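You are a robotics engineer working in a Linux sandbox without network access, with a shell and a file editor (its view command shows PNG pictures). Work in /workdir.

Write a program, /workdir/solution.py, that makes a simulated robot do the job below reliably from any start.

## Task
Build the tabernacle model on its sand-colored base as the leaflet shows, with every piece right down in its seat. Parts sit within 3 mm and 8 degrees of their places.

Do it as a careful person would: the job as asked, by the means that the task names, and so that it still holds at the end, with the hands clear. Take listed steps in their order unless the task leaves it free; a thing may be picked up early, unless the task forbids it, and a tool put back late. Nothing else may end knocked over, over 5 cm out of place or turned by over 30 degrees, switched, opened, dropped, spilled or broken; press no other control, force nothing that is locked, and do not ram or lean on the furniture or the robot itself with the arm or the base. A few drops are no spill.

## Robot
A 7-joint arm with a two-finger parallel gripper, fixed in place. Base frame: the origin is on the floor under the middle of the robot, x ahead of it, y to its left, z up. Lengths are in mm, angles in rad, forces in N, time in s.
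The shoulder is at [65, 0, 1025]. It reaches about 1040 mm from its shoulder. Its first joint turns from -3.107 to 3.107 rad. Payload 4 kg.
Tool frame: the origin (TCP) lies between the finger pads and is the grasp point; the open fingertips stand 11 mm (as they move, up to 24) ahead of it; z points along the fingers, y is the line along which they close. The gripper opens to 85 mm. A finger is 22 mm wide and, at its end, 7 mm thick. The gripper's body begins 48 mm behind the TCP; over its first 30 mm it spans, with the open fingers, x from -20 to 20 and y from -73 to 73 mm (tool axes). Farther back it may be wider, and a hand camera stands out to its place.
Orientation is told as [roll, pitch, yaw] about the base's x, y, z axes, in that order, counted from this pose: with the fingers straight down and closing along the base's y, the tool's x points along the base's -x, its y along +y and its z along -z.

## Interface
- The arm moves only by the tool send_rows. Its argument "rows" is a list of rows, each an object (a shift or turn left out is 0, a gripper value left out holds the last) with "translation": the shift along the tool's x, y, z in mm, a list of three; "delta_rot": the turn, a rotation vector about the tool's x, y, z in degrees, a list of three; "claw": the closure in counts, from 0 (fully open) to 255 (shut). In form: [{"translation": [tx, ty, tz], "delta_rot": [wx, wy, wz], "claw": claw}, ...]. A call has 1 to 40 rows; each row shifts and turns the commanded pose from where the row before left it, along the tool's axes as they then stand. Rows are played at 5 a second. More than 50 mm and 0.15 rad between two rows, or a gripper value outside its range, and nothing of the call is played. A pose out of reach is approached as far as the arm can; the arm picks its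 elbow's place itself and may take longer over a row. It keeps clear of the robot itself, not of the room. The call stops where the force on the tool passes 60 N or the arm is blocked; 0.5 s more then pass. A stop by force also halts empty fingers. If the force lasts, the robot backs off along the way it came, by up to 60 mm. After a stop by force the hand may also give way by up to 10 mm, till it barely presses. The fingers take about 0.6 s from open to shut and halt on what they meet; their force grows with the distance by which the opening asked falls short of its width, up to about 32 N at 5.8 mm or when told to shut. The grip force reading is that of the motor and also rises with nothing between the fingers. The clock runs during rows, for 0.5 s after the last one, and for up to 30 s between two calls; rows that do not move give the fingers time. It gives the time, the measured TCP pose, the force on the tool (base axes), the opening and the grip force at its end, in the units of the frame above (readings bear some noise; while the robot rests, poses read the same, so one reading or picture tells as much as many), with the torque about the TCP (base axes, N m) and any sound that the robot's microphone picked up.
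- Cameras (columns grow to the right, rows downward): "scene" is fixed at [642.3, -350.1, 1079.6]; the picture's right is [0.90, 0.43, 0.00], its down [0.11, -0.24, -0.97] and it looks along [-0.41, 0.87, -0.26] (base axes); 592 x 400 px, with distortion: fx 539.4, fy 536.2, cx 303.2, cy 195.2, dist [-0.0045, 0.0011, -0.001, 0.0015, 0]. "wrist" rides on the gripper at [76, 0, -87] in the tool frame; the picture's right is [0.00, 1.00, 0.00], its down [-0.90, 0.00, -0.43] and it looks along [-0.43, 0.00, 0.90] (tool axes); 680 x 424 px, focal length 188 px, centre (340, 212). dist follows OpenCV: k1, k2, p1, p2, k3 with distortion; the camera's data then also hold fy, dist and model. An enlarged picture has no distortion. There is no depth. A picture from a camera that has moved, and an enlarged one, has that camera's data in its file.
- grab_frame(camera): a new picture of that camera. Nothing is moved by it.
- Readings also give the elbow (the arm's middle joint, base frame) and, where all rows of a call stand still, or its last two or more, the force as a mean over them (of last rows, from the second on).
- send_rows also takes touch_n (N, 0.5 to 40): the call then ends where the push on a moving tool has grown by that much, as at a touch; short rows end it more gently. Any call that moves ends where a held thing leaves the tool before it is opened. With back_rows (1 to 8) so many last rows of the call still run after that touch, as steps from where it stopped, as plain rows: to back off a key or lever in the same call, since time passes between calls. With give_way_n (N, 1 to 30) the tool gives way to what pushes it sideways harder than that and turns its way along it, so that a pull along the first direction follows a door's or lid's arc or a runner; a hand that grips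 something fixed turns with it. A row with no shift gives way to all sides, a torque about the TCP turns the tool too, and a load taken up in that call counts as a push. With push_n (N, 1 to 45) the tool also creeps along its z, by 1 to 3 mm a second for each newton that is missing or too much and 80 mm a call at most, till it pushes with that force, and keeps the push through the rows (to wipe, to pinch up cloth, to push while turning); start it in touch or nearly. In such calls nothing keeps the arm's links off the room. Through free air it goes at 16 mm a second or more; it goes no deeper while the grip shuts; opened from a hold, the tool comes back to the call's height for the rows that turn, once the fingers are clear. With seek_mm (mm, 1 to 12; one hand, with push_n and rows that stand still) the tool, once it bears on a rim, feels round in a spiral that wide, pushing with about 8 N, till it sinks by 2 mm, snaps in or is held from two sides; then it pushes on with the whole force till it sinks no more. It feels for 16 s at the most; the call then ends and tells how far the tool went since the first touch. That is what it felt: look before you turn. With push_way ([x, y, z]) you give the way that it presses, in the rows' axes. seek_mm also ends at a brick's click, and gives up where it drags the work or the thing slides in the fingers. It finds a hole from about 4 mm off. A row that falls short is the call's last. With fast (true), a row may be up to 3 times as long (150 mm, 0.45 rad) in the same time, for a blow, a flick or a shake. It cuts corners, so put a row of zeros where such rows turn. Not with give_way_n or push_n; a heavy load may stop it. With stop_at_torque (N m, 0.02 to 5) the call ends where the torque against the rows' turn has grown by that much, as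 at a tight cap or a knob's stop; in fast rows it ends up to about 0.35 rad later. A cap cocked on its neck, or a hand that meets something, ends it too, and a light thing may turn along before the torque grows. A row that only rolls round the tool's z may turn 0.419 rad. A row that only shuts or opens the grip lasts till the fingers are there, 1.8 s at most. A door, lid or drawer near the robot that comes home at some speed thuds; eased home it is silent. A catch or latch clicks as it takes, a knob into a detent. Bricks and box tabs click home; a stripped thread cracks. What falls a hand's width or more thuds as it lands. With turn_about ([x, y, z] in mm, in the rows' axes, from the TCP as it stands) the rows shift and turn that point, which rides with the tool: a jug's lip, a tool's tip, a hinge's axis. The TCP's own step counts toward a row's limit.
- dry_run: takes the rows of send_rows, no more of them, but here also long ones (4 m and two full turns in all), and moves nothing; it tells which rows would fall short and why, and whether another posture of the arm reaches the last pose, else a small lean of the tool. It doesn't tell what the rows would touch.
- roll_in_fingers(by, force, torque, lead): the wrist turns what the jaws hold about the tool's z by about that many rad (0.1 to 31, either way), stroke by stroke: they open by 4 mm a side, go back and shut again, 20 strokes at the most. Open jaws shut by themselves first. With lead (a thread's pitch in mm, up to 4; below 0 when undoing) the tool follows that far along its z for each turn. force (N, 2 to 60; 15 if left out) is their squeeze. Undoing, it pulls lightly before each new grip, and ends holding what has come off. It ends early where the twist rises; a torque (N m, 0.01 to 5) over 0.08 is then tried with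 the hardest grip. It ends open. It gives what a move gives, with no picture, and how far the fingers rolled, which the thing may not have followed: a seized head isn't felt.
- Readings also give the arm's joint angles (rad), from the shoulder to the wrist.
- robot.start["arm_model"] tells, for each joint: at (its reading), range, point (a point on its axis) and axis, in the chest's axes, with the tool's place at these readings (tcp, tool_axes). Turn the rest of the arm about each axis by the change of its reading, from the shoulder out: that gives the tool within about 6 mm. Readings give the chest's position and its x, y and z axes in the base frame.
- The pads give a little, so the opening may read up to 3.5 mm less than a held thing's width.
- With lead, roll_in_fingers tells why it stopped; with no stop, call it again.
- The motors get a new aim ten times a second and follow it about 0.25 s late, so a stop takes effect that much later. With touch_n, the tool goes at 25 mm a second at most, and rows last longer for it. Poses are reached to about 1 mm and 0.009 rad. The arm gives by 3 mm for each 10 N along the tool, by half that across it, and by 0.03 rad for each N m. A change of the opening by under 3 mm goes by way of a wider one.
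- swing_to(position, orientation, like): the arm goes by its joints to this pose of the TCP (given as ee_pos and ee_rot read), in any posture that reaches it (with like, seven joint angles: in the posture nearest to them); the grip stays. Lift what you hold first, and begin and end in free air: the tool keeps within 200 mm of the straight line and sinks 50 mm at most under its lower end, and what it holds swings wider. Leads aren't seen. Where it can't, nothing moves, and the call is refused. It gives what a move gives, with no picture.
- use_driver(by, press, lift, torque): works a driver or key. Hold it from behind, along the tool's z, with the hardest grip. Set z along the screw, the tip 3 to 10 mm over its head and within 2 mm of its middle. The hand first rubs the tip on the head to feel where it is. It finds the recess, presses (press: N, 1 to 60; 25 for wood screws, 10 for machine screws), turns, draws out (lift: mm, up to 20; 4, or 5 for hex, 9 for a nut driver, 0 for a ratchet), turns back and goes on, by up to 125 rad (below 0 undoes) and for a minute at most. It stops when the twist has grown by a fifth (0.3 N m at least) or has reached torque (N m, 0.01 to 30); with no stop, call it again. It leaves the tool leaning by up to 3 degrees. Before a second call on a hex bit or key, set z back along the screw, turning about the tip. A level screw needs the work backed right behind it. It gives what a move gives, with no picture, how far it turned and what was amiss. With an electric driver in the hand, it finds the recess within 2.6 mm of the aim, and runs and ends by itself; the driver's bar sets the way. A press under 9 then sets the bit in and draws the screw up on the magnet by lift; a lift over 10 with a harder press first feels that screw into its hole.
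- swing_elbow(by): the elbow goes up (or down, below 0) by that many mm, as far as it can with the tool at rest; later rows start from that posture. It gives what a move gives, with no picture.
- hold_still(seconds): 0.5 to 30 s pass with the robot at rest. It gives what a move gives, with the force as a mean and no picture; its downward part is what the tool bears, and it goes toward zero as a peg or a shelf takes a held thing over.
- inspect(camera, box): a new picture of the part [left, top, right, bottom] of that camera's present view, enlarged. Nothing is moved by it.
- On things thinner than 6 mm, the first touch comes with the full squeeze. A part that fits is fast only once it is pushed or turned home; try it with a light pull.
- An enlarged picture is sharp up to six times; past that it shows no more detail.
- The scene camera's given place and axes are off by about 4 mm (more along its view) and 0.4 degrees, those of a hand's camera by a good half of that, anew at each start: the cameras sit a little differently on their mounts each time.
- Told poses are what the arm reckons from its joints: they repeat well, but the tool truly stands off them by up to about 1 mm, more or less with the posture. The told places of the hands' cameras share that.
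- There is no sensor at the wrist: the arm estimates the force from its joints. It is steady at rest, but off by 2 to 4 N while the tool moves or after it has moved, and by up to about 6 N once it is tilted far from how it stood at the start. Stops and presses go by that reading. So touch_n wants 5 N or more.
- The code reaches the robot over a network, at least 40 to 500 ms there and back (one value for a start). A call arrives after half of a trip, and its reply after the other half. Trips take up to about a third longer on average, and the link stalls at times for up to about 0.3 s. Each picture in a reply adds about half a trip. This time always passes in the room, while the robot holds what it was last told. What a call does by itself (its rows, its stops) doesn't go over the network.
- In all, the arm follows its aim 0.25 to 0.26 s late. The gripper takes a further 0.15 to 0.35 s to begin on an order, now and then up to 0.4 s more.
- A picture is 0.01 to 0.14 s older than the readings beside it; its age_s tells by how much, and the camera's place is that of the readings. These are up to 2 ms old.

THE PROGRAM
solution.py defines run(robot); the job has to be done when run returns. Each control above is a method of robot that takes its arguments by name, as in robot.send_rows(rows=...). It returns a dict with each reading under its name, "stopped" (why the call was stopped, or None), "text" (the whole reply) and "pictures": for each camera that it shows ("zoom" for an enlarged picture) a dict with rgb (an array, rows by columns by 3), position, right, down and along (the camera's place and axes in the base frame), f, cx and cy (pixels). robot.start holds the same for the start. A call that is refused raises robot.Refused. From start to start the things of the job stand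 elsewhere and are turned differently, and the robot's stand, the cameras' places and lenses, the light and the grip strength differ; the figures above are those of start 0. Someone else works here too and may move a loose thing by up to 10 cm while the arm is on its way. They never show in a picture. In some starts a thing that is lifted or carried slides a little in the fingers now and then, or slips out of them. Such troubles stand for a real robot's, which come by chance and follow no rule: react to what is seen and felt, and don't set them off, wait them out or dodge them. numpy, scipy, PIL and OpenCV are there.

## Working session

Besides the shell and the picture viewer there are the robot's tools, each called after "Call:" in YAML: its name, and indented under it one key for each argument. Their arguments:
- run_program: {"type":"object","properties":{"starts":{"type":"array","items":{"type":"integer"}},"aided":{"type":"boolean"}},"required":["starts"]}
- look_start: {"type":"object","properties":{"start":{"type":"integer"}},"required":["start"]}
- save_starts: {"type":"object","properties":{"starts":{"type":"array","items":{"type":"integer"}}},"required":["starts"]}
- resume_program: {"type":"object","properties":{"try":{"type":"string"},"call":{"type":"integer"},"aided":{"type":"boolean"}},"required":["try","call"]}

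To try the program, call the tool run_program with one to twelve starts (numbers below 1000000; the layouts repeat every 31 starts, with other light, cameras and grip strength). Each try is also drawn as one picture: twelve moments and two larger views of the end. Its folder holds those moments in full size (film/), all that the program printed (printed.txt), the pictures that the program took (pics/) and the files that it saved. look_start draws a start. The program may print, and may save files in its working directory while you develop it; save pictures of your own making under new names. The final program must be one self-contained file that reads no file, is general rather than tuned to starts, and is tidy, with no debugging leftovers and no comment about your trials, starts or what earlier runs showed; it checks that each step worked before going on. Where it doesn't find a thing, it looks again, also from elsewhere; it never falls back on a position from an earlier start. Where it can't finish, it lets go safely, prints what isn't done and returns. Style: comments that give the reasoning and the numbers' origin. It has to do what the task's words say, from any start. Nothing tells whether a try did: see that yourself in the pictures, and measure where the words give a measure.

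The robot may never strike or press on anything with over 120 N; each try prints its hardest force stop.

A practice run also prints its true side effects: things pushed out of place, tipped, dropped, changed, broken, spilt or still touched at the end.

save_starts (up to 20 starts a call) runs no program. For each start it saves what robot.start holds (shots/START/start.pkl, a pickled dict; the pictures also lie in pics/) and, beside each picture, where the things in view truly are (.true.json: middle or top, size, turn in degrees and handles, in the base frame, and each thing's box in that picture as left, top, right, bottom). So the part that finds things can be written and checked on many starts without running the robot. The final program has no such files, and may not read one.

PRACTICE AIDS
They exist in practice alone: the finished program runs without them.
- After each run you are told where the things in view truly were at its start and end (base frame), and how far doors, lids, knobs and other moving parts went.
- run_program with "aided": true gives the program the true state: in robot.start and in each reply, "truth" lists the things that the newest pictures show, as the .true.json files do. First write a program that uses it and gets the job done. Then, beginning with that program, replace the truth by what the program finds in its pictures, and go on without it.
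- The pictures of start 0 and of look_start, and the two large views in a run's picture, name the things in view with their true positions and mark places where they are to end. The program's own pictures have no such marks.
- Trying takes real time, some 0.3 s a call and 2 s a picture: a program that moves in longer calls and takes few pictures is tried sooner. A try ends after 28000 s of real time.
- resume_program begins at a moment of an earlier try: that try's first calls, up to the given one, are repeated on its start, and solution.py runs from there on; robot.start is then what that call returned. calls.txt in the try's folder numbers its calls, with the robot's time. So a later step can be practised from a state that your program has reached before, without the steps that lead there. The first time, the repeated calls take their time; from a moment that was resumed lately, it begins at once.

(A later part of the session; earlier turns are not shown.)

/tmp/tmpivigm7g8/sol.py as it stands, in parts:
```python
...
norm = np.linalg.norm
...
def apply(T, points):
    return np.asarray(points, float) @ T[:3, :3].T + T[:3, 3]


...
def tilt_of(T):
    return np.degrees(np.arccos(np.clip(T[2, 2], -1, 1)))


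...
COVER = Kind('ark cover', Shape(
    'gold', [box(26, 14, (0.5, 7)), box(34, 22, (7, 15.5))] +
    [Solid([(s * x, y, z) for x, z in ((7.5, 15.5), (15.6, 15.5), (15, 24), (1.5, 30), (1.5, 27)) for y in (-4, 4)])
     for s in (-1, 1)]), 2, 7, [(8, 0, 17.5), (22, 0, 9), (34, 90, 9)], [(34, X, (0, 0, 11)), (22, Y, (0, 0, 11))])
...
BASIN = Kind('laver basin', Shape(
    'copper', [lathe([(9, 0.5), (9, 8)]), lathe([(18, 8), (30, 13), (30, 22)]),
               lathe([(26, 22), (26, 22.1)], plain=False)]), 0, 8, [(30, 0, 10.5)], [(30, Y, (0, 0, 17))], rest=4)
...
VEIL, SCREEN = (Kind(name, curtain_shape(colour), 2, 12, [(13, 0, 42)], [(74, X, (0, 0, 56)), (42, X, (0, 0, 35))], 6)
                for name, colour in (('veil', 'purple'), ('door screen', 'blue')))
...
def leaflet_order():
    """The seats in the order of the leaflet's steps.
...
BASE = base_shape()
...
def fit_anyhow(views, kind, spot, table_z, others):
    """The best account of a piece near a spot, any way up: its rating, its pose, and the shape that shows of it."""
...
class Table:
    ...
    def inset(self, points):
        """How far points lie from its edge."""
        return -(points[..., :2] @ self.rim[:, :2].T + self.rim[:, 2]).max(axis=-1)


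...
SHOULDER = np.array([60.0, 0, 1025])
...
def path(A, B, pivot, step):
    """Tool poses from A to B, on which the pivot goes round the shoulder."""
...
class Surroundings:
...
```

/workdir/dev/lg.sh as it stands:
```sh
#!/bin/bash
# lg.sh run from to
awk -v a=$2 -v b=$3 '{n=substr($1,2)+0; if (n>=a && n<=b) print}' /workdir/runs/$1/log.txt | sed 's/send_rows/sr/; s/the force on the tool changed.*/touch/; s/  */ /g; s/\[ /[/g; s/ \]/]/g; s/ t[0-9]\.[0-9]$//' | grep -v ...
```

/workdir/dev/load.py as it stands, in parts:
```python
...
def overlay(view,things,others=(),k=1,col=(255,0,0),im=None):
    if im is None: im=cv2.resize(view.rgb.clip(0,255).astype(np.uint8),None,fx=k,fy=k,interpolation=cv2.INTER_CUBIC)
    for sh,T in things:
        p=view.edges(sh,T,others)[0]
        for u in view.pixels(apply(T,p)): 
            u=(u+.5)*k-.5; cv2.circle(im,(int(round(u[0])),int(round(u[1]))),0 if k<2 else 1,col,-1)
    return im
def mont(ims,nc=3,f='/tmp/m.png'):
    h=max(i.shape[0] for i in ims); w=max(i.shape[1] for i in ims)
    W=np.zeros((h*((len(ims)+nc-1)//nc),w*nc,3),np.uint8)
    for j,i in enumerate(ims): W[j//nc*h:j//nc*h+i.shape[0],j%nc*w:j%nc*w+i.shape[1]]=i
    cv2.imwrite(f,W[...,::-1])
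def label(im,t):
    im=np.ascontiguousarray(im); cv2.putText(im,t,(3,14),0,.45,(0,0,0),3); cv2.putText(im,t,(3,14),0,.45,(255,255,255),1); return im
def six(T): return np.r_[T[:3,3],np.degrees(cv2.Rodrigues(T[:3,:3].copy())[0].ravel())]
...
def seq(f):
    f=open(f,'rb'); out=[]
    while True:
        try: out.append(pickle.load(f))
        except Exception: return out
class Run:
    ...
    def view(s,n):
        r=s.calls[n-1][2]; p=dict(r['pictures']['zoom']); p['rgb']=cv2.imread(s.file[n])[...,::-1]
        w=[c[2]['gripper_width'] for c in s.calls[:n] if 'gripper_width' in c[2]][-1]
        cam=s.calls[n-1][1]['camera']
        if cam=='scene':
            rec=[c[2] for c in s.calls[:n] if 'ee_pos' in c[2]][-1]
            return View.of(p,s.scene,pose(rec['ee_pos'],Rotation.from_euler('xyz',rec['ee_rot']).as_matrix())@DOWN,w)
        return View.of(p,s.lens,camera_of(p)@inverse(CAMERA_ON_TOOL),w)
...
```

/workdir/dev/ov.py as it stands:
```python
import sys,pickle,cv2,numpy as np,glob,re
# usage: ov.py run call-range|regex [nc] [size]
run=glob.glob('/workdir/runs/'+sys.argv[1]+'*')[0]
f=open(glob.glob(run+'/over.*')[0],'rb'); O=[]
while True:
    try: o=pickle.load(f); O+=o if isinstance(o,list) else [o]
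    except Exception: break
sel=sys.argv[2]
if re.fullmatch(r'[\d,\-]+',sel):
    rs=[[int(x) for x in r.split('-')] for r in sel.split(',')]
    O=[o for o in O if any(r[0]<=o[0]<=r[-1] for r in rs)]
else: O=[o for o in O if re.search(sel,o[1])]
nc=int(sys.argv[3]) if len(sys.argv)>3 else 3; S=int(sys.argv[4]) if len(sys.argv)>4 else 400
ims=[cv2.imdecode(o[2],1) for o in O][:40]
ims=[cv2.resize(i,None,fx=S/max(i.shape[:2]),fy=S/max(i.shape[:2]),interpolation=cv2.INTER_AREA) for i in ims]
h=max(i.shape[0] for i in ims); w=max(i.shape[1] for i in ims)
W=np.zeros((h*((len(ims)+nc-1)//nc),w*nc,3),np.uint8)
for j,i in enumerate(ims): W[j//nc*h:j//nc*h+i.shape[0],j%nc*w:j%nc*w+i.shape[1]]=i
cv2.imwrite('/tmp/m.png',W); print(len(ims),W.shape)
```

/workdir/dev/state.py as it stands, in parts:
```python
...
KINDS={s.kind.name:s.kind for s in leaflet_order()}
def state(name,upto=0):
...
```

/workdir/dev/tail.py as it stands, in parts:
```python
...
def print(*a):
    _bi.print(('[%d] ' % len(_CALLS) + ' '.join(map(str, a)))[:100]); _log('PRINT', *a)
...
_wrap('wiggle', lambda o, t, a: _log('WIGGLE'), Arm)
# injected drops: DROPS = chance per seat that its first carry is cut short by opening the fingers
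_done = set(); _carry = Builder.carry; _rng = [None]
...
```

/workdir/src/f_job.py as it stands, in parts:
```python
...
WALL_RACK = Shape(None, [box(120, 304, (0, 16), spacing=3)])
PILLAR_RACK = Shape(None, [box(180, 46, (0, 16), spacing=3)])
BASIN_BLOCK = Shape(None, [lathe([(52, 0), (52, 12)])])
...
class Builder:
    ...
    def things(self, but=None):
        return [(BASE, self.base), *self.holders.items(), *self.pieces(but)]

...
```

```bash
cd /workdir; df -h . | tail -1; cat > dev/story.sh <<'EOF'
#!/bin/bash
# story.sh run from to : recovery events only, repeats folded
awk -v a=${2:-0} -v b=${3:-99999} '{n=substr($1,2)+0; if (n>=a && n<=b) print}' /workdir/runs/$1/log.txt | grep -E "INJECT|PRINT|ANYHOW|STAGE|PLAN.*None|REFUSED|${4:-XXXX}" | sed 's/  */ /g; s/\[ /[/g; s/ \]/]/g; s/ spot.*//; s/\(\.[0-9]\)[0-9]\]/\1]/g' | grep -v "injected drop" | awk '{k=$0; gsub(/[-0-9. ]+/,"",k); c[k]++; if ($2=="INJECT") delete c; if (c[k]<=3) print}' | cut -c1-150
EOF
chmod +x dev/story.sh; for s in 1 3 5 6; do echo == $s; dev/story.sh 018_start$s; done
```

```text
/dev/vda        252G  5.5G   76G   7% /
== 1
[139] INJECT incense altar 20 31
[156] ANYHOW incense altar 0.76 mid [352.73 454.54 759.1] up [0. 0. 1.]
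[204] INJECT pillar 41 45
[222] ANYHOW pillar 0.79 mid [338.79 502.28 779.0] up [0. 0. 1.]
[289] INJECT veil 13 36
[306] ANYHOW veil 0.71 mid [230.21 507.8 741.7] up [-0. 1. 0.0]
[306] PLAN veil None t0.0
[306] STAGE slants 26 60 up [-0. 1. 0.0] [0. 0. 1.] centre [-0. 9.19 51.4] to [329.21 405.8 739.3]
[367] INJECT bronze altar 12 25
[384] ANYHOW bronze altar 0.78 mid [467.41 306.66 756.2] up [0. -0. 1.]
[414] INJECT laver foot 8 35
[431] ANYHOW laver foot 0.73 mid [508.38 217.32 753.3] up [0. 0. 1.]
[438] PRINT laver foot: the arm didn't arrive (stopped in row 23: the held thing left the tool; the commanded pose is now the measured one)
[451] ANYHOW laver foot 0.81 mid [408.46 344.87 749.9] up [-1. -0. -0.]
[451] PLAN laver foot None t0.0
[451] PLAN laver foot None t5.8
[451] PRINT laver foot: there is no way to grip it
[464] ANYHOW laver foot 0.81 mid [408.33 344.77 750.1] up [-1. -0. -0.0]
[464] PLAN laver foot None t0.0
[464] PRINT laver foot: there is no way to grip it
[477] PRINT laver foot: there is no way to grip it
[594] PRINT GAVE UP laver foot
[596] PRINT GAVE UP laver basin
[644] INJECT long wall 31 34
[665] ANYHOW long wall 0.79 mid [481.96 568.37 775.8] up [-0. -0. 1.]
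[721] INJECT long wall 36 40
[742] ANYHOW long wall 0.82 mid [362.17 454.43 776.0] up [0. 0. 1.]
== 3
[93] INJECT bread table 15 20
[110] ANYHOW bread table 0.07 mid [239.04 657.79 763.6] up [0.95 -0.11 -0.2]
[117] ANYHOW bread table 0.21 mid [321.55 692.71 764.3] up [-0.08 -0.28 -0.9]
[124] ANYHOW bread table 0.12 mid [321.48 704.46 752.3] up [0.45 -0.81 -0.3]
[211] PRINT bread table: it isn't in sight
[332] PRINT bread table: it isn't in sight
[453] PRINT bread table: it isn't in sight
[1614] PRINT GAVE UP bread table
[1622] INJECT incense altar 28 40
[1640] ANYHOW incense altar 0.85 mid [430.82 378.16 747.9] up [-0. -1. 0.]
[1640] PLAN incense altar None t0.0
[1640] STAGE slants 15 15 up [-1. 0. 0.] [-1. -0. 0.] centre [-3.31 0. 31.6] to [481.82 281.41 747.2]
[1653] PLAN incense altar None t0.0
[1653] STAGE slants 45 45 up [1. 0. 0.] [0. 0. 1.] centre [10.04 0. 20.0] to [259.82 447.16 738.7]
[1660] PRINT incense altar: the arm didn't arrive (it fell short)
[1684] PRINT incense altar: the arm didn't arrive (stopped in row 3: the force on the tool changed by as much as was asked; the commanded pose now lie
[1706] PRINT incense altar: the arm didn't arrive (it fell short)
[1762] PRINT incense altar: it won't go down into its seat
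[1801] INJECT pillar 23 51
[1816] REFUSED swing_to it found no way there; nothing moved
[1816] PRINT pillar: swing_to was refused: it found no way there; nothing moved
[1827] REFUSED swing_to it found no way there; nothing moved
[1827] PRINT pillar: swing_to was refused: it found no way there; nothing moved
[1836] REFUSED swing_to it found no way there; nothing moved
[1836] PRINT pillar: swing_to was refused: it found no way there; nothing moved
[1926] PRINT GAVE UP pillar
[2050] PRINT GAVE UP pillar
[2174] PRINT GAVE UP pillar
[2300] PRINT GAVE UP veil
[2302] PRINT GAVE UP door screen
[2428] INJECT long wall 16 43
[2448] ANYHOW long wall 0.83 mid [242.98 476.89 742.2] up [0. 1. -0.]
[2448] PLAN long wall None t0.0
[2448] PLAN long wall None t3.1
[2469] PLAN long wall None t0.0
[2489] PRINT long wall: there is no way to grip it
[2505] ANYHOW long wall 0.79 mid [243.36 477.72 742.4] up [-0. -1. -0.]
[2505] PRINT long wall: there is no way to grip it
[2521] ANYHOW long wall 0.43 mid [225. 461.14 744.2] up [-0. 1. -0.]
[2528] PRINT long wall: there is no way to grip it
[2760] PRINT GAVE UP long wall
== 5
[74] INJECT lampstand 12 18
[91] ANYHOW lampstand 0.68 mid [537.68 339.98 757.5] up [0. 0.88 0.4]
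[91] PLAN lampstand None t0.0
[91] STAGE slants 17 45 up [0. 0.88 0.4] [0. 0. 1.] centre [-0. 3.54 50.5] to [246.68 330.98 740.3]
[233] INJECT pillar 5 26
[250] ANYHOW pillar 0.76 mid [628.45 249.94 744.3] up [-1. 0. -0.]
[250] PLAN pillar None t0.0
[250] STAGE slants 30 60 up [-1. 0. -0.] [0. 0. 1.] centre [-9.19 0. 40.4] to [328.45 243.94 740.3]
[290] INJECT veil 14 37
[307] ANYHOW veil 0.69 mid [269.99 377.06 750.7] up [0.23 0.96 0.1]
[307] PLAN veil None t0.0
[307] STAGE slants 15 11 up [-0.23 -0.96 0.1] [0. -1. 0.0] centre [0. -4.83 57.2] to [267.14 310.91 742.8]
[320] PLAN veil None t0.0
[320] STAGE slants 26 60 up [-0. 1. 0.0] [0. 0. 1.] centre [-0. 5.96 53.6] to [314.99 257.06 740.3]
[359] INJECT door screen 43 49
[373] REFUSED swing_to it found no way there; nothing moved
[373] PRINT door screen: swing_to was refused: it found no way there; nothing moved
[386] ANYHOW door screen 0.67 mid [418.67 208.67 767.3] up [0.96 -0. 0.2]
[386] PLAN door screen None t0.0
[386] PLAN door screen None t1.4
[386] PRINT door screen: there is no way to grip it
[399] ANYHOW door screen 0.67 mid [419.1 209.64 767.1] up [-0.96 0. 0.2]
[399] PLAN door screen None t0.0
[399] PRINT door screen: there is no way to grip it
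[412] ANYHOW door screen 0.68 mid [419.14 209.53 767.1] up [0.96 -0. 0.2]
[412] PRINT door screen: there is no way to grip it
[529] PRINT GAVE UP door screen
[535] PRINT bronze altar: the arm didn't arrive (stopped in row 10: the force on the tool changed by as much as was asked; the commanded pose now lies
[585] INJECT laver basin 22 27
[602] ANYHOW laver basin 0.79 mid [460.5 240.96 767.4] up [-0.77 -0. 0.6]
[602] PLAN laver basin None t0.0
[602] STAGE slants 5 45 up [-0.77 -0. 0.6] [0. 0. 1.] centre [0. 0. 23.9] to [256.5 324.96 739.8]
[667] INJECT long wall 21 23
[684] ANYHOW long wall 0.77 mid [433.81 508.99 750.2] up [-0.01 0.98 0.1]
[684] PLAN long wall None t0.0
[684] PLAN long wall None t5.9
[704] PLAN long wall None t0.0
[711] INJECT long wall 29 33
[729] ANYHOW long wall 0.66 mid [491.74 441.59 754.5] up [-0. -1. -0.]
[729] PLAN long wall None t0.0
[729] PLAN long wall None t0.0
[729] PLAN long wall None t5.7
[751] PRINT long wall: there is no way to grip it
[767] ANYHOW long wall 0.56 mid [484.08 451.95 766.1] up [-0.02 0.93 -0.3]
[767] PRINT long wall: there is no way to grip it
[780] ANYHOW long wall 0.50 mid [502.12 441.86 766.4] up [0.04 0.81 -0.5]
[780] PRINT long wall: there is no way to grip it
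[883] STAGE slants 32 60 up [0.08 -0.93 -0.3] [1. 0. 0.] centre [15.49 -9.19 37.7] to [250.42 293.26 790.3]
[887] PRINT long wall: the arm didn't arrive (stopped in row 3: the force on the tool changed by as much as was asked; the commanded pose now lies on 
[910] STAGE slants 32 60 up [0.08 -0.93 -0.3] [1. 0. 0.] centre [15.49 -9.19 37.7] to [247.42 293.26 790.3]
[912] PRINT long wall: it isn't where it was
[957] PRINT GAVE UP long wall
[1171] STAGE slants 36 60 up [0.07 -0.89 -0.4] [1. 0. 0.] centre [15.49 -9.19 37.7] to [246.06 294.88 790.3]
[1175] PRINT long wall: the arm didn't arrive (stopped in row 2: the force on the tool changed by as much as was asked; the commanded pose now lies on
[1200] PRINT long wall: it isn't where it was
[1275] PRINT GAVE UP long wall
== 6
[34] PRINT ark chest: the fingers closed to 0.0 mm instead of 22
[40] PRINT ark chest: it isn't where it was
[53] ANYHOW ark chest 0.20 mid [267.12 450.21 758.4] up [1. 0. -0.]
[56] REFUSED swing_to it found no way there; nothing moved
[56] PRINT ark chest: swing_to was refused: it found no way there; nothing moved
[69] ANYHOW ark chest 0.22 mid [266.23 458.63 755.5] up [-1. 0. -0.]
[72] REFUSED swing_to it found no way there; nothing moved
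[72] PRINT ark chest: swing_to was refused: it found no way there; nothing moved
[85] ANYHOW ark chest 0.21 mid [268.33 451.21 758.5] up [1. 0. -0.]
[88] REFUSED swing_to it found no way there; nothing moved
[88] PRINT ark chest: swing_to was refused: it found no way there; nothing moved
[232] PRINT GAVE UP ark chest
[234] PRINT GAVE UP ark cover
[242] INJECT lampstand 36 38
[260] ANYHOW lampstand 0.70 mid [367.46 545.3 762.5] up [-0. 0.99 -0.1]
[260] PLAN lampstand None t0.0
[260] STAGE slants 39 45 up [0. -0.99 -0.1] [0. 0. -1.] centre [0. -10.04 9.9] to [193.46 578.3 794.1]
[273] PLAN lampstand None t0.0
[273] STAGE slants 60 41 up [0. 0. -1.] [-0.98 -0. 0.1] centre [-5.96 0. 10.3] to [174.7 559.54 750.9]
[281] PRINT lampstand: the arm didn't arrive (stopped in row 2: the arm was blocked (upper arm on something outside); the commanded pose is now the me
[293] PLAN lampstand None t0.0
[293] STAGE slants 4 4 up [0.98 0. 0.1] [0.98 0. 0.1] centre [4.83 0. 9.2] to [309.67 433.9 750.9]
[350] ANYHOW bread table 0.75 mid [268. 450.3 757.6] up [0. -0. 1.]
[376] INJECT incense altar 8 24
[393] ANYHOW incense altar 0.86 mid [207.44 552.1 748.5] up [-0. -1. 0.]
[393] PLAN incense altar None t0.0
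[393] PLAN incense altar None t1.6
[393] PRINT incense altar: there is no way to grip it
[406] ANYHOW incense altar 0.86 mid [207.43 552.08 748.7] up [0. 1. 0.]
[406] PLAN incense altar None t0.0
[406] PRINT incense altar: there is no way to grip it
[419] ANYHOW incense altar 0.85 mid [207.47 552.03 748.8] up [0. 1. 0.]
[419] PRINT incense altar: there is no way to grip it
[549] PRINT GAVE UP incense altar
[619] INJECT pillar 17 27
[636] ANYHOW pillar 0.77 mid [440.91 497.65 762.9] up [-1. -0. 0.0]
[636] PLAN pillar None t0.0
[636] STAGE slants 44 45 up [-1. -0. 0.0] [0. 0. 1.] centre [-10.04 0. 43.0] to [278.91 440.65 740.1]
[651] PRINT pillar: the arm didn't arrive (it fell short)
[745] INJECT laver foot 18 33
[762] ANYHOW laver foot 0.75 mid [405.88 363.53 753.8] up [0. 0. 1.]
[812] INJECT short wall 9 24
[829] ANYHOW short wall 0.36 mid [117.2 569.64 761.5] up [0.48 0.88 -0.0]
[836] ANYHOW short wall 0.76 mid [120.47 565.56 754.7] up [-0.24 0.97 -0.0]
[836] PLAN short wall None t0.0
[836] STAGE slants 32 45 up [0.24 -0.97 -0.0] [1. 0. 0.] centre [-1.98 -10.04 37.7] to [386.22 352.56 779.1]
[851] PLAN short wall None t0.0
[851] STAGE slants 45 45 up [1. 0. 0.] [0. 0. 1.] centre [0. 0. 73.4] to [279.47 430.56 739.6]
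[871] PRINT short wall: the arm didn't arrive (it fell short)
[951] INJECT long wall 13 24
[973] ANYHOW long wall 0.80 mid [194.8 664.9 789.8] up [-0.4 -0.04 0.9]
[974] PRINT long wall: the arm didn't arrive (it fell short)
[1009] INJECT long wall 9 41
[1029] ANYHOW long wall 0.81 mid [170.32 724.17 759.9] up [0. 1. -0.]
[1029] PLAN long wall None t0.0
[1029] STAGE slants 30 60 up [0. 1. -0.] [1. 0. 0.] centre [-4.51 9.19 37.7] to [598.07 187.17 790.1]
[1037] PRINT long wall: the arm didn't arrive (stopped in row 2: the held thing left the tool; the commanded pose is now the measured one)
[1053] ANYHOW long wall 0.83 mid [205.58 442.19 743.4] up [0. 1. -0.]
[1053] PLAN long wall None t0.0
[1053] PLAN long wall None t2.8
[1053] PRINT long wall: there is no way to grip it
[1069] ANYHOW long wall 0.83 mid [205.8 442.55 743.3] up [-0. -1. -0.]
[1069] PRINT long wall: there is no way to grip it
[1085] PRINT long wall: there is no way to grip it
[1229] PRINT GAVE UP long wall
```

```bash
cd /workdir && for s in 12 13 14 15; do echo == $s; dev/story.sh 018_start$s | grep -v "None t0.0" | cut -c1-125; done
```

```text
== 12
[35] INJECT ark chest 23 29
[52] ANYHOW ark chest 0.81 mid [307.38 382.33 772.1] up [0. 0. -1.]
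[52] STAGE slants 15 40 up [-0. -0. -1.] [0.82 0. -0.5] centre [1.29 0. 1.1] to [460.38 161.17 771.9]
[65] STAGE slants 35 36 up [0.82 0. -0.5] [0.81 0. 0.5] centre [4. 0. 30.] to [469.35 139.35 753.5]
[67] PRINT ark chest: it isn't where it was
[76] REFUSED swing_to it found no way there; nothing moved
[76] PRINT ark chest: swing_to was refused: it found no way there; nothing moved
[89] ANYHOW ark chest 0.84 mid [460.04 132.64 753.9] up [-0. -0. -1.]
[89] STAGE slants 45 33 up [0. 0. -1.] [0. -0.98 -0.2] centre [0. -3.54 4.4] to [473.95 136.73 757.2]
[176] PRINT ark chest: the arm didn't arrive (stopped in row 15: the held thing left the tool; the commanded pose is now the 
[189] ANYHOW ark chest 0.81 mid [487.79 171.1 752.7] up [0. 0.98 0.2]
[337] INJECT pillar 17 46
[354] ANYHOW pillar 0.82 mid [415.2 200.36 744.3] up [-1. -0. 0.]
[354] STAGE slants 45 45 up [1. 0. 0.] [0. 0. 1.] centre [10.04 0. 43.0] to [460.2 149.36 740.1]
[394] INJECT pillar 2 21
[411] ANYHOW pillar 0.81 mid [611.42 274.49 785.5] up [0. -0. 1.]
[459] INJECT veil 2 29
[476] ANYHOW veil 0.76 mid [78.98 412.71 774.4] up [-0. 0. 1.]
[542] INJECT laver foot 10 18
[555] REFUSED swing_to it found no way there; nothing moved
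[555] PRINT laver foot: swing_to was refused: it found no way there; nothing moved
[564] REFUSED swing_to it found no way there; nothing moved
[564] PRINT laver foot: swing_to was refused: it found no way there; nothing moved
[573] REFUSED swing_to it found no way there; nothing moved
[573] PRINT laver foot: swing_to was refused: it found no way there; nothing moved
[663] PRINT GAVE UP laver foot
[665] PRINT GAVE UP laver basin
[673] INJECT short wall 8 27
[686] REFUSED swing_to it found no way there; nothing moved
[686] PRINT short wall: swing_to was refused: it found no way there; nothing moved
[695] REFUSED swing_to it found no way there; nothing moved
[695] PRINT short wall: swing_to was refused: it found no way there; nothing moved
[704] REFUSED swing_to it found no way there; nothing moved
[704] PRINT short wall: swing_to was refused: it found no way there; nothing moved
[794] PRINT GAVE UP short wall
[802] INJECT long wall 3 28
[819] ANYHOW long wall 0.69 mid [161.12 508.51 788.9] up [0.12 -0. 0.9]
[886] INJECT long wall 30 41
[904] ANYHOW long wall 0.80 mid [281.78 361.82 777.0] up [0. 0. 1.]
== 13
[55] INJECT ark cover 26 34
[72] ANYHOW ark cover 0.77 mid [305.13 451.86 753.5] up [0. -0.85 0.5]
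[72] STAGE slants 17 15 up [0. -0.85 0.5] [0. -1. 0.] centre [0. -7.71 4.2] to [272.38 400.86 750.8]
[85] STAGE slants 45 45 up [0. -1. 0.] [0. 0. 1.] centre [0. -3.54 14.5] to [497.13 106.86 739.3]
[107] PRINT ark cover: the arm didn't arrive (it fell short)
[147] PRINT lampstand: the arm didn't arrive (it fell short)
[205] INJECT incense altar 11 21
[224] ANYHOW incense altar 0.01 mid [574.18 195.79 781.8] up [-0.25 0.01 -0.9]
[235] ANYHOW incense altar -0.00 mid [605.95 227.22 781.6] up [-0.22 0. -0.9]
[246] ANYHOW incense altar 0.03 mid [607.82 235.49 785.7] up [-0. -0. -1.]
[282] STAGE slants 45 45 up [-1. 0. 0.] [0. 0. 1.] centre [-10.04 0. 20.0] to [335.14 338.13 739.3]
[321] INJECT pillar 18 45
[338] ANYHOW pillar 0.82 mid [430.36 333.02 744.0] up [-1. 0. 0.]
[338] STAGE slants 45 45 up [1. 0. 0.] [0. 0. 1.] centre [10.04 0. 43.0] to [337.36 336.02 739.8]
[378] INJECT pillar 11 39
[395] ANYHOW pillar 0.83 mid [491.85 298.13 743.9] up [-1. -0. -0.]
[395] PLAN pillar None t1.8
[437] PRINT pillar: there is no way to grip it
[450] ANYHOW pillar 0.85 mid [491.65 297.95 744.3] up [-1. -0. -0.]
[450] PRINT pillar: there is no way to grip it
[463] ANYHOW pillar 0.85 mid [491.7 297.99 744.3] up [-1. 0. -0.]
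[463] PRINT pillar: there is no way to grip it
[502] STAGE slants 30 60 up [1. 0. -0.] [0. 0. 1.] centre [9.19 0. 40.4] to [254.65 399.77 739.8]
[508] INJECT pillar 8 31
[525] ANYHOW pillar 0.84 mid [448.66 336.8 744.0] up [-1. 0. -0.]
[525] PLAN pillar None t1.6
[525] PRINT pillar: there is no way to grip it
[538] ANYHOW pillar 0.84 mid [448.68 336.57 744.4] up [-1. -0. -0.]
[538] PRINT pillar: there is no way to grip it
[551] ANYHOW pillar 0.84 mid [448.56 336.67 744.3] up [-1. -0. -0.]
[551] PRINT pillar: there is no way to grip it
[616] PRINT GAVE UP pillar
[624] INJECT veil 16 39
[641] ANYHOW veil 0.68 mid [256.37 382.14 767.0] up [-0.96 0. 0.2]
[641] STAGE slants 35 38 up [0.96 -0. 0.2] [0. 0. 1.] centre [0. 0. 55.0] to [241.37 445.14 739.8]
[674] PRINT GAVE UP door screen
== 14
[196] INJECT pillar 17 32
[213] ANYHOW pillar 0.85 mid [638.62 452.52 744.1] up [-1. 0. -0.]
[213] STAGE slants 0 0 up [-1. 0. -0.] [-1. 0. 0.] centre [-5.7 0. 36.5] to [591.91 276.81 745.9]
[226] STAGE slants 45 45 up [-1. 0. 0.] [0. 0. 1.] centre [-10.04 0. 43.0] to [563.62 248.52 739.9]
[266] INJECT veil 3 28
[283] ANYHOW veil 0.66 mid [126.52 550.03 775.0] up [1. 0. -0.]
[283] PLAN veil None t2.0
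[283] PRINT veil: there is no way to grip it
[296] ANYHOW veil 0.66 mid [126.59 549.89 775.1] up [1. 0. -0.]
[296] PRINT veil: there is no way to grip it
[309] ANYHOW veil 0.66 mid [126.7 550.1 775.6] up [-1. -0. 0.]
[309] PRINT veil: there is no way to grip it
[439] PRINT GAVE UP veil
[612] INJECT long wall 40 44
[633] ANYHOW long wall 0.82 mid [357.15 385.18 776.9] up [-0. 0. 1.]
== 15
[84] INJECT ark cover 15 20
[101] ANYHOW ark cover 0.78 mid [376.9 518.39 772.7] up [-0. 0. 1.]
[148] INJECT bread table 16 27
[165] ANYHOW bread table 0.70 mid [483.48 417.31 765.3] up [0. -1. -0.]
[165] STAGE slants 45 45 up [-0. 1. -0.] [0. 0. 1.] centre [-0. 10.04 18.0] to [363.48 378.31 739.6]
[180] PRINT bread table: it isn't where it was
[193] ANYHOW bread table 0.75 mid [363.23 378.47 756.1] up [0. -0. -1.]
[193] STAGE slants 60 30 up [0. -0. -1.] [-1. -0. 0.] centre [-0.69 0. 15.7] to [360.23 402.72 755.1]
[206] STAGE slants 45 45 up [-1. -0. 0.] [0. 0. 1.] centre [-6.36 0. 25.2] to [360.23 384.47 739.6]
[289] INJECT pillar 2 37
[306] ANYHOW pillar 0.79 mid [727.96 394.16 785.4] up [0. 0. 1.]
[329] PRINT pillar: it isn't where it was
[342] ANYHOW pillar 0.47 mid [258.47 639.97 772.9] up [-1. 0. -0.]
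[349] ANYHOW pillar 0.44 mid [256.68 642.06 773.3] up [-1. -0. 0.0]
[437] ANYHOW veil 0.71 mid [108.68 491.79 774.6] up [0. 0. 1.]
[444] INJECT veil 43 57
[462] ANYHOW veil 0.75 mid [351.83 425.36 742.8] up [0. -1. 0.0]
[462] STAGE slants 41 45 up [-0. 1. 0.0] [0. 0. 1.] centre [-0. 10.04 54.0] to [354.83 386.36 740.1]
[477] PRINT veil: it isn't where it was
[490] ANYHOW veil 0.71 mid [376.06 366.36 742.5] up [0. -1. 0.0]
[490] STAGE slants 40 45 up [-0. 1. 0.0] [0. 0. 1.] centre [-0. 10.04 54.0] to [367.06 375.36 740.1]
[529] INJECT door screen 45 50
[547] ANYHOW door screen 0.64 mid [484.45 389.67 786.1] up [-0. -0. 1.]
[614] INJECT laver basin 11 25
[631] ANYHOW laver basin 0.04 mid [554.2 369.92 762.7] up [-0.77 0. 0.6]
[638] ANYHOW laver basin 0.10 mid [732.8 394.07 766.1] up [-0.77 0. 0.6]
[645] ANYHOW laver basin 0.38 mid [831.88 170.56 880.2] up [-1. -0. -0.]
[732] PRINT laver basin: it isn't in sight
[839] PRINT laver basin: it isn't in sight
[960] PRINT laver basin: it isn't in sight
[2128] PRINT GAVE UP laver basin
[2136] INJECT short wall 18 21
[2153] ANYHOW short wall 0.62 mid [368.12 622.79 756.7] up [0. -0.91 0.4]
[2153] STAGE slants 5 60 up [0. -0.91 0.4] [0. 0. 1.] centre [0. -9.19 40.4] to [356.12 385.79 739.6]
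[2159] PRINT short wall: the fingers closed to 0.0 mm instead of 78
[2163] STAGE slants 6 60 up [-0. -0.91 0.4] [0. 0. 1.] centre [0. -9.19 40.4] to [359.16 384.83 739.6]
[2165] PRINT short wall: it isn't where it was
[2178] ANYHOW short wall 0.64 mid [356.19 618.61 755.6] up [0. -0.93 0.3]
[2178] STAGE slants 23 45 up [-0. 0.93 0.3] [0. 0. 1.] centre [-0. 10.04 43.0] to [356.19 387.61 739.6]
[2182] PRINT short wall: the arm didn't arrive (stopped in row 13: the force on the tool changed by as much as was asked; the
[2188] PRINT short wall: it isn't where it was
[2201] ANYHOW short wall 0.62 mid [354.35 618.07 755.3] up [0.01 -0.93 0.3]
[2205] PRINT short wall: the arm didn't arrive (stopped in row 13: the force on the tool changed by as much as was asked; the
[2211] PRINT short wall: it isn't where it was
[2228] PRINT short wall: the arm didn't arrive (stopped in row 13: the force on the tool changed by as much as was asked; the
[2269] PRINT short wall: the fingers closed to 0.0 mm instead of 78
[2288] PRINT short wall: the fingers closed to 0.0 mm instead of 78
[2288] PRINT GAVE UP short wall
[2300] ANYHOW long wall 0.40 mid [352.14 627.47 752.9] up [-0. -0.95 0.3]
[2307] ANYHOW long wall 0.80 mid [248.24 648.97 782.9] up [0. 0. 1.]
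[2313] INJECT long wall 12 38
[2330] ANYHOW long wall 0.37 mid [308.91 544.95 799.6] up [-0.76 0.25 -0.6]
[2337] ANYHOW long wall 0.46 mid [302.13 552.71 778.5] up [-0.09 0.6 -0.7]
[2344] ANYHOW long wall 0.42 mid [282.79 580.01 774.8] up [-0.17 -0.24 0.9]
[2397] PRINT long wall: it won't go down into its seat
[2589] STAGE slants 33 60 up [0.05 -1. 0.] [-1. -0. 0.] centre [24.51 -9.19 37.7] to [373.09 402.38 790.1]
[2593] PRINT long wall: the arm didn't arrive (stopped in row 10: the force on the tool changed by as much as was asked; the 
[2735] STAGE slants 33 60 up [0.05 -1. 0.] [-1. -0. 0.] centre [24.51 -9.19 37.7] to [370.51 405.78 790.1]
[2739] PRINT long wall: the arm didn't arrive (stopped in row 10: the force on the tool changed by as much as was asked; the 
[2780] STAGE slants 33 60 up [0.04 -1. 0.0] [-1. -0. 0.] centre [24.51 -9.19 37.7] to [367.48 408.86 790.1]
[2786] INJECT long wall 23 25
[2806] ANYHOW long wall 0.86 mid [416.71 366.38 743.6] up [-0. 1. 0.]
[2806] PLAN long wall None t5.6
[2806] PRINT long wall: there is no way to grip it
[2822] ANYHOW long wall 0.86 mid [416.58 366.52 743.8] up [0. -1. 0.]
[2822] STAGE slants 45 45 up [-0. 1. 0.] [-1. -0. 0.] centre [1.98 10.04 37.7] to [371.58 407.27 790.1]
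[2845] ANYHOW long wall -0.02 mid [588.16 343.52 765.5] up [0.81 0.04 -0.5]
[2859] STAGE slants 45 45 up [-1. -0. 0.] [0. 0. 1.] centre [-0. 0. 73.4] to [371.58 369.52 739.6]
[2861] PRINT long wall: it isn't where it was
[2877] STAGE slants 45 45 up [-1. 0. -0.] [0. 0. 1.] centre [7. 0. 73.4] to [371.75 369.97 739.6]
[2911] PRINT long wall: there is no way to grip it
[2927] PRINT long wall: there is no way to grip it
[3133] PRINT GAVE UP long wall
```

```bash
cd /workdir && dev/lg.sh 018_start6 10 57 "TRUE [lspvdt]" | cut -c1-130; python dev/ov.py 018_start6 12-53 5 260
```

```text
[10] base 0.78 910 [1.31 -0.75 0.12 0.5 -0.29 -0.06]
[11] sr 8 {} [278.4, 608.3, 910.4] F [0.1, 0.4, 0.9] w 85.2 q7 -1.628 
[12] base 0.84 981 [1.18 -1.56 -0.32 0.79 -0.06 0.04]
[12] CAL [-1.13 0.32 1.05 -0.03 0.16 0.] [375.73 552. 758.14 0. 0. -48.32] 1.0112051152823798 [0.06 0.04] 130.6933
[13] SCENE [6.75 0.7 6.42 0.05 -0.72 -0.47] [0.03 -0.01] 123.86838 True
[14] sr 17 {} [323.0, 489.6, 1051.9] F [0.2, 0.6, 0.1] w 85.2 q7 0.187 
[16] match veil 0.71 [72.49 612.93 745.99 -0.27 0.13 143.09] moved [1.98 5.21]
[16] FOUND veil [72.49 612.93 745.99] 143.1
[17] match door screen 0.73 [97.88 646.35 746.01 -0.2 0.03 142.86] moved [-1.71 6.38]
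[17] FOUND door screen [97.88 646.35 746.01] 142.9
[18] match laver basin 0.69 [479.37 275.81 744.1 -0.11 0.01 1.21] moved [-2.66 5.01]
[18] FOUND laver basin [479.37 275.81 744.1] 1.2
[19] match ark cover 0.47 [266.38 449.92 740.19 0.06 -0.07 166.96] moved [0.17 0.64]
[19] match bread table 0.74 [267.86 451.23 739.99 0.36 0.26 164.78] moved [0.94 1.1]
[19] match incense altar 0.45 [274.91 450.95 740.12 0.29 0.13 71.79] moved [7.51 0.26]
[19] FOUND bread table [267.86 451.23 739.99] 164.8
[20] match ark cover 0.75 [224.85 518.92 739.96 0.26 -0.13 35.87] moved [-1.14 -0.14]
[20] match lampstand 0.33 [230.73 520.73 740.15 -0.03 0.02 51.01] moved [0.7 0.49]
[20] match incense altar 0.33 [225.1 517.34 740.18 -0.4 -0.2 36.8] moved [-2.62 -2.22]
[20] FOUND ark cover [224.85 518.92 739.96] 35.9
[21] match bronze altar 0.68 [354.16 365.27 739.69 -0.27 -0.06 39.1] moved [-0.08 1.52]
[21] FOUND bronze altar [354.16 365.27 739.69] 39.1
[22] match ark chest 0.78 [228.57 400. 739.82 0.18 0.84 128.01] moved [0.02 0.19]
[22] match lampstand 0.47 [229.86 406.64 740.16 0.21 -0.09 127.77] moved [-2.49 2.18]
[22] match incense altar 0.39 [235.9 395.19 740.13 -0.11 -0.15 37.56] moved [5.83 -6.48]
[22] FOUND ark chest [228.57 400. 739.82] 128.0
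[23] match incense altar 0.71 [155.96 494.07 740.09 0.24 0.47 29.72] moved [0.96 0.31]
[23] FOUND incense altar [155.96 494.07 740.09] 29.7
[24] match laver foot 0.71 [546.42 313.86 740.08 -0.13 -0.19 5.99] moved [-0.28 0.81]
[24] FOUND laver foot [546.42 313.86 740.08] 6.0
[24] match lampstand 0.33 [496.41 347.7 740.09 0.15 0.62 123.28] moved [2.31 -4.69]
[24] match pillar 0.76 [487.91 361.7 746.13 0. -0.05 -7.24] moved [2.7 -3.99]
[24] FOUND pillar [487.91 361.7 746.13] -7.2
[26] match lampstand 0.32 [533.54 376.03 740.09 0.15 0.7 134.84] moved [-4.95 3.56]
[26] match pillar 0.77 [522.55 388.31 746.14 0.01 -0.03 4.] moved [-4.18 3.85]
[26] FOUND pillar [522.55 388.31 746.14] 4.0
[27] match lampstand 0.32 [570.91 404.89 740.13 -0.13 0.34 142.54] moved [7.94 -6.57]
[27] match pillar 0.80 [557.23 414.93 746.13 0.05 -0.04 8.11] moved [7.62 -5.99]
[27] FOUND pillar [557.23 414.93 746.13] 8.1
[28] match lampstand 0.57 [384.21 246.09 740.08 -0.15 -0.05 62.18] moved [4.49 -18.05]
[28] FOUND lampstand [384.21 246.09 740.08] 62.2
[29] match pillar 0.76 [592.01 441.57 746.12 0.04 -0.07 -7.91] moved [8.79 -5.1]
[29] FOUND pillar [592.01 441.57 746.12] -7.9
[29] misfit [248.64 -8.33 0.69] [-210.99 -131.67 -8.33]
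[29] PLAN ark chest cost 0.2 w22 tilt 0 slide 0 lean 0.0/0.0 t0.1 rt91 [228.57 400. 739.82]
[30] sr 17 {} [228.7, 400.5, 838.9] F [0.5, -1.5, -0.1] w 34.5 q7 1.204 
[31] match ark chest 0.87 [228.14 399.06 739.41 -0.66 0.18 -52.24] moved [-0.43 -0.94]
[32] sr 2 {} [229.0, 400.2, 830.3] F [0.3, -0.9, 1.3] w 34.5 q7 1.21 
[32] TRUE ark chest [252. 347. 755.] 38.0 tilt 0
[33] sr 13 {'touch_n': 7} [228.9, 400.0, 783.7] F [0.2, -1.1, 0.2] w 34.5 q7 1.244 
[33] TRUE ark chest [264. 318. 756.] 38.0 tilt 0
[34] sr 3 {} [229.0, 400.0, 783.2] F [0.5, 0.0, 1.1] w 0.0 q7 1.241 
[34] PRINT ark chest: the fingers closed to 0.0 mm instead of 22
[35] sr 3 {} [229.0, 400.0, 783.2] F [0.3, -0.2, 0.6] w 8.1 q7 1.241 
[36] sr 13 {} [228.9, 400.7, 880.1] F [0.1, 0.4, 0.3] w 8.1 q7 1.196 
[37] sr 13 {} [357.5, 520.5, 1050.0] F [-0.3, 0.4, 0.2] w 84.9 q7 0.164 
[38] base 0.78 987 [-0.42 -0.17 -0.12 -0.26 0.12 0.02]
[38] misfit [249.71 -8.73 0.66] [-211.76 -132.42 -8.73]
[38] PLAN ark chest cost 0.4 w22 tilt 0 slide 0 lean 0.0/0.0 t0.0 rt109 [228.14 399.06 739.41]
[39] sr 23 {} [229.2, 399.4, 838.9] F [-0.5, -0.9, -0.1] w 33.9 q7 -1.415 
[40] PRINT ark chest: it isn't where it was
[41] sr 3 {} [229.2, 399.5, 839.1] F [-0.6, -0.3, -0.4] w 40.8 q7 -1.415 
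[42] sr 8 {} [229.1, 399.7, 879.8] F [1.4, -0.8, 0.4] w 40.8 q7 -1.478 
[43] sr 19 {} [357.6, 521.2, 1049.3] F [0.7, -0.3, -0.3] w 84.9 q7 0.159 
[44] base 0.79 987 [0.25 0.3 -0.15 -0.26 0.09 0.01]
[45] sr 9 {} [215.3, 367.6, 1051.6] F [2.2, 0.3, 0.8] w 84.9 q7 0.075 
[47] sr 16 {} [275.1, 443.3, 914.9] F [-0.2, -1.0, 0.8] w 84.9 q7 1.339 
[49] sr 17 {} [220.6, 346.7, 882.5] F [0.4, -0.8, 1.1] w 84.9 q7 0.291 
[51] sr 17 {} [259.1, 450.2, 914.5] F [1.8, -0.5, 0.8] w 84.9 q7 -1.016 
[53] ANYHOW ark chest 0.20 mid [267.12 450.21 758.45] up [1. 0. -0.] spot [267.18 446.53 755.14] t14.0
[54] sr 28 {} [270.8, 313.9, 915.9] F [0.0, 0.6, 0.1] w 84.9 q7 1.199 
[56] sr 17 {} [216.4, 245.0, 890.2] F [0.1, -1.3, 1.4] w 84.9 q7 -0.002 
[56] REFUSED swing_to it found no way there; nothing moved
[56] PRINT ark chest: swing_to was refused: it found no way there; nothing moved
[57] sr 3 {} [216.5, 244.9, 890.2] F [0.4, -1.1, 1.5] w 84.9 q7 -0.002 
28 (1560, 1300, 3)
```

```bash
cd /workdir && cat > dev/cases.py <<'EOF'
from state import *
import os
def anyrec(r,n): return [a for a in seq(r.dir+'/any.seq') if a[0]==n][0]
def others_of(rec):
    out=[]
    for name,_,T in rec[4]:
        k=KINDS[name]; up=tilt_of(T)<2
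        sh=k.seated if up and abs(T[2,3]-748)<1.5 or (up and k in (COVER,BASIN,VEIL,SCREEN) and T[2,3]>760) else k.laid_out if up and abs(T[2,3]-740-k.rest)<1.5 else k.shape
        out.append((sh,T))
    return out
def views_of(r,n):
    ns=[i for i in sorted(r.file) if n-7<i<=n]; return [r.view(i) for i in ns[-4:]]
def make(name,n):
    r=Run(name); b=state(name); rec=anyrec(r,n); k=KINDS[rec[1]]; oth=others_of(rec); V=views_of(r,n)
    sc,T,sh=fit_anyhow(V,k,rec[2],rec[3],oth)
    H={id(WALL_RACK):'WALL_RACK',id(PILLAR_RACK):'PILLAR_RACK',id(BASIN_BLOCK):'BASIN_BLOCK'}
    def nm(s):
        for kk in KINDS.values():
            for a in ('shape','seated','laid_out'):
                if getattr(kk,a) is s: return kk.name,a
    d=dict(kind=k.name,T=T,score=sc,others=[(*nm(s),P) for s,P in oth],holders=[(H[id(s)],P) for s,P in b.holders.items()],base=b.base,table=(b.table.z,b.table.rim,b.table.clutter))
    os.makedirs('/workdir/dev/cases',exist_ok=True); pickle.dump(d,open('/workdir/dev/cases/%s_%d.pkl'%(name,n),'wb')); return d
def case(name,n):
    f='/workdir/dev/cases/%s_%d.pkl'%(name,n); d=pickle.load(open(f,'rb')) if os.path.exists(f) else make(name,n)
    k=KINDS[d['kind']]; things=[(BASE,d['base'])]+[(getattr(sol,s),P) for s,P in d['holders']]+[(getattr(KINDS[a],b),P) for a,b,P in d['others']]
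    seats=[s for s in leaflet_order() if s.kind is k]
    seat=[s for s in seats if all(norm(P[:3,3]-apply(d['base'],s.place))>3 for _,P in things[1:])][0]
    return k,d['T'],d['base']@seat.pose,Surroundings(things,Table(*d['table']),[])
CASES=[('018_start1',451),('018_start3',2448),('018_start5',386),('018_start5',684),('018_start5',729),('018_start6',393),('018_start6',1053),('018_start13',395),('018_start13',525),('018_start14',283),('018_start15',2153),('018_start15',2806)]
if __name__=='__main__':
    ims=[]
    for name,n in CASES:
        k,T,g,a=case(name,n); r=Run(name); v=views_of(r,n)[0]
        im=overlay(v,[(k.shape,T)]); ims.append(label(cv2.resize(im,(408,254),interpolation=cv2.INTER_AREA),'%s %d'%(name,n)))
        print(name,n,k.name,six(T),'r %.0f'%norm(T[:2,3]-SHOULDER[:2]),'inset %.0f'%a.table.inset(T[:3,3]),flush=True)
    mont(ims,3)
EOF
cd dev && time python cases.py
```

```text
018_start1 451 laver foot [ 422.42  344.13  750.01 -125.91    3.31  125.6 ] r 500 inset 102
018_start3 2448 long wall [270.98 502.23 742.33 -44.17 -98.96  99.  ] r 545 inset 154
018_start5 386 door screen [440.07 227.8  758.56  26.56 -69.6   35.94] r 443 inset 182
018_start5 684 long wall [404.97 485.54 743.75 -74.63  35.24 -42.39] r 596 inset 114
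018_start5 729 long wall [475.86 405.15 745.02  39.5   93.42 103.72] r 581 inset 120
018_start6 393 incense altar [190.93 540.31 748.67  48.58  94.56  94.66] r 556 inset 123
018_start6 1053 long wall [ 232.24  468.91  743.5   -41.88 -100.92  100.93] r 500 inset 101
018_start13 395 pillar [ 523.46  273.57  743.93 -105.51   36.16  105.47] r 538 inset 222
018_start13 525 pillar [ 477.75  309.37  744.1  -101.99   40.49  101.92] r 520 inset 215
018_start14 283 veil [145.78 527.02 775.   -38.97 -83.79 -39.23] r 534 inset 65
018_start15 2153 short wall [ 346.39  649.39  740.98  -28.5    78.08 -122.43] r 710 inset 119
018_start15 2806 long wall [ 413.57  404.02  743.48   -5.31  124.79 -124.95] r 537 inset 187
real	1m43.246s
user	1m42.507s
sys	0m0.876s
```

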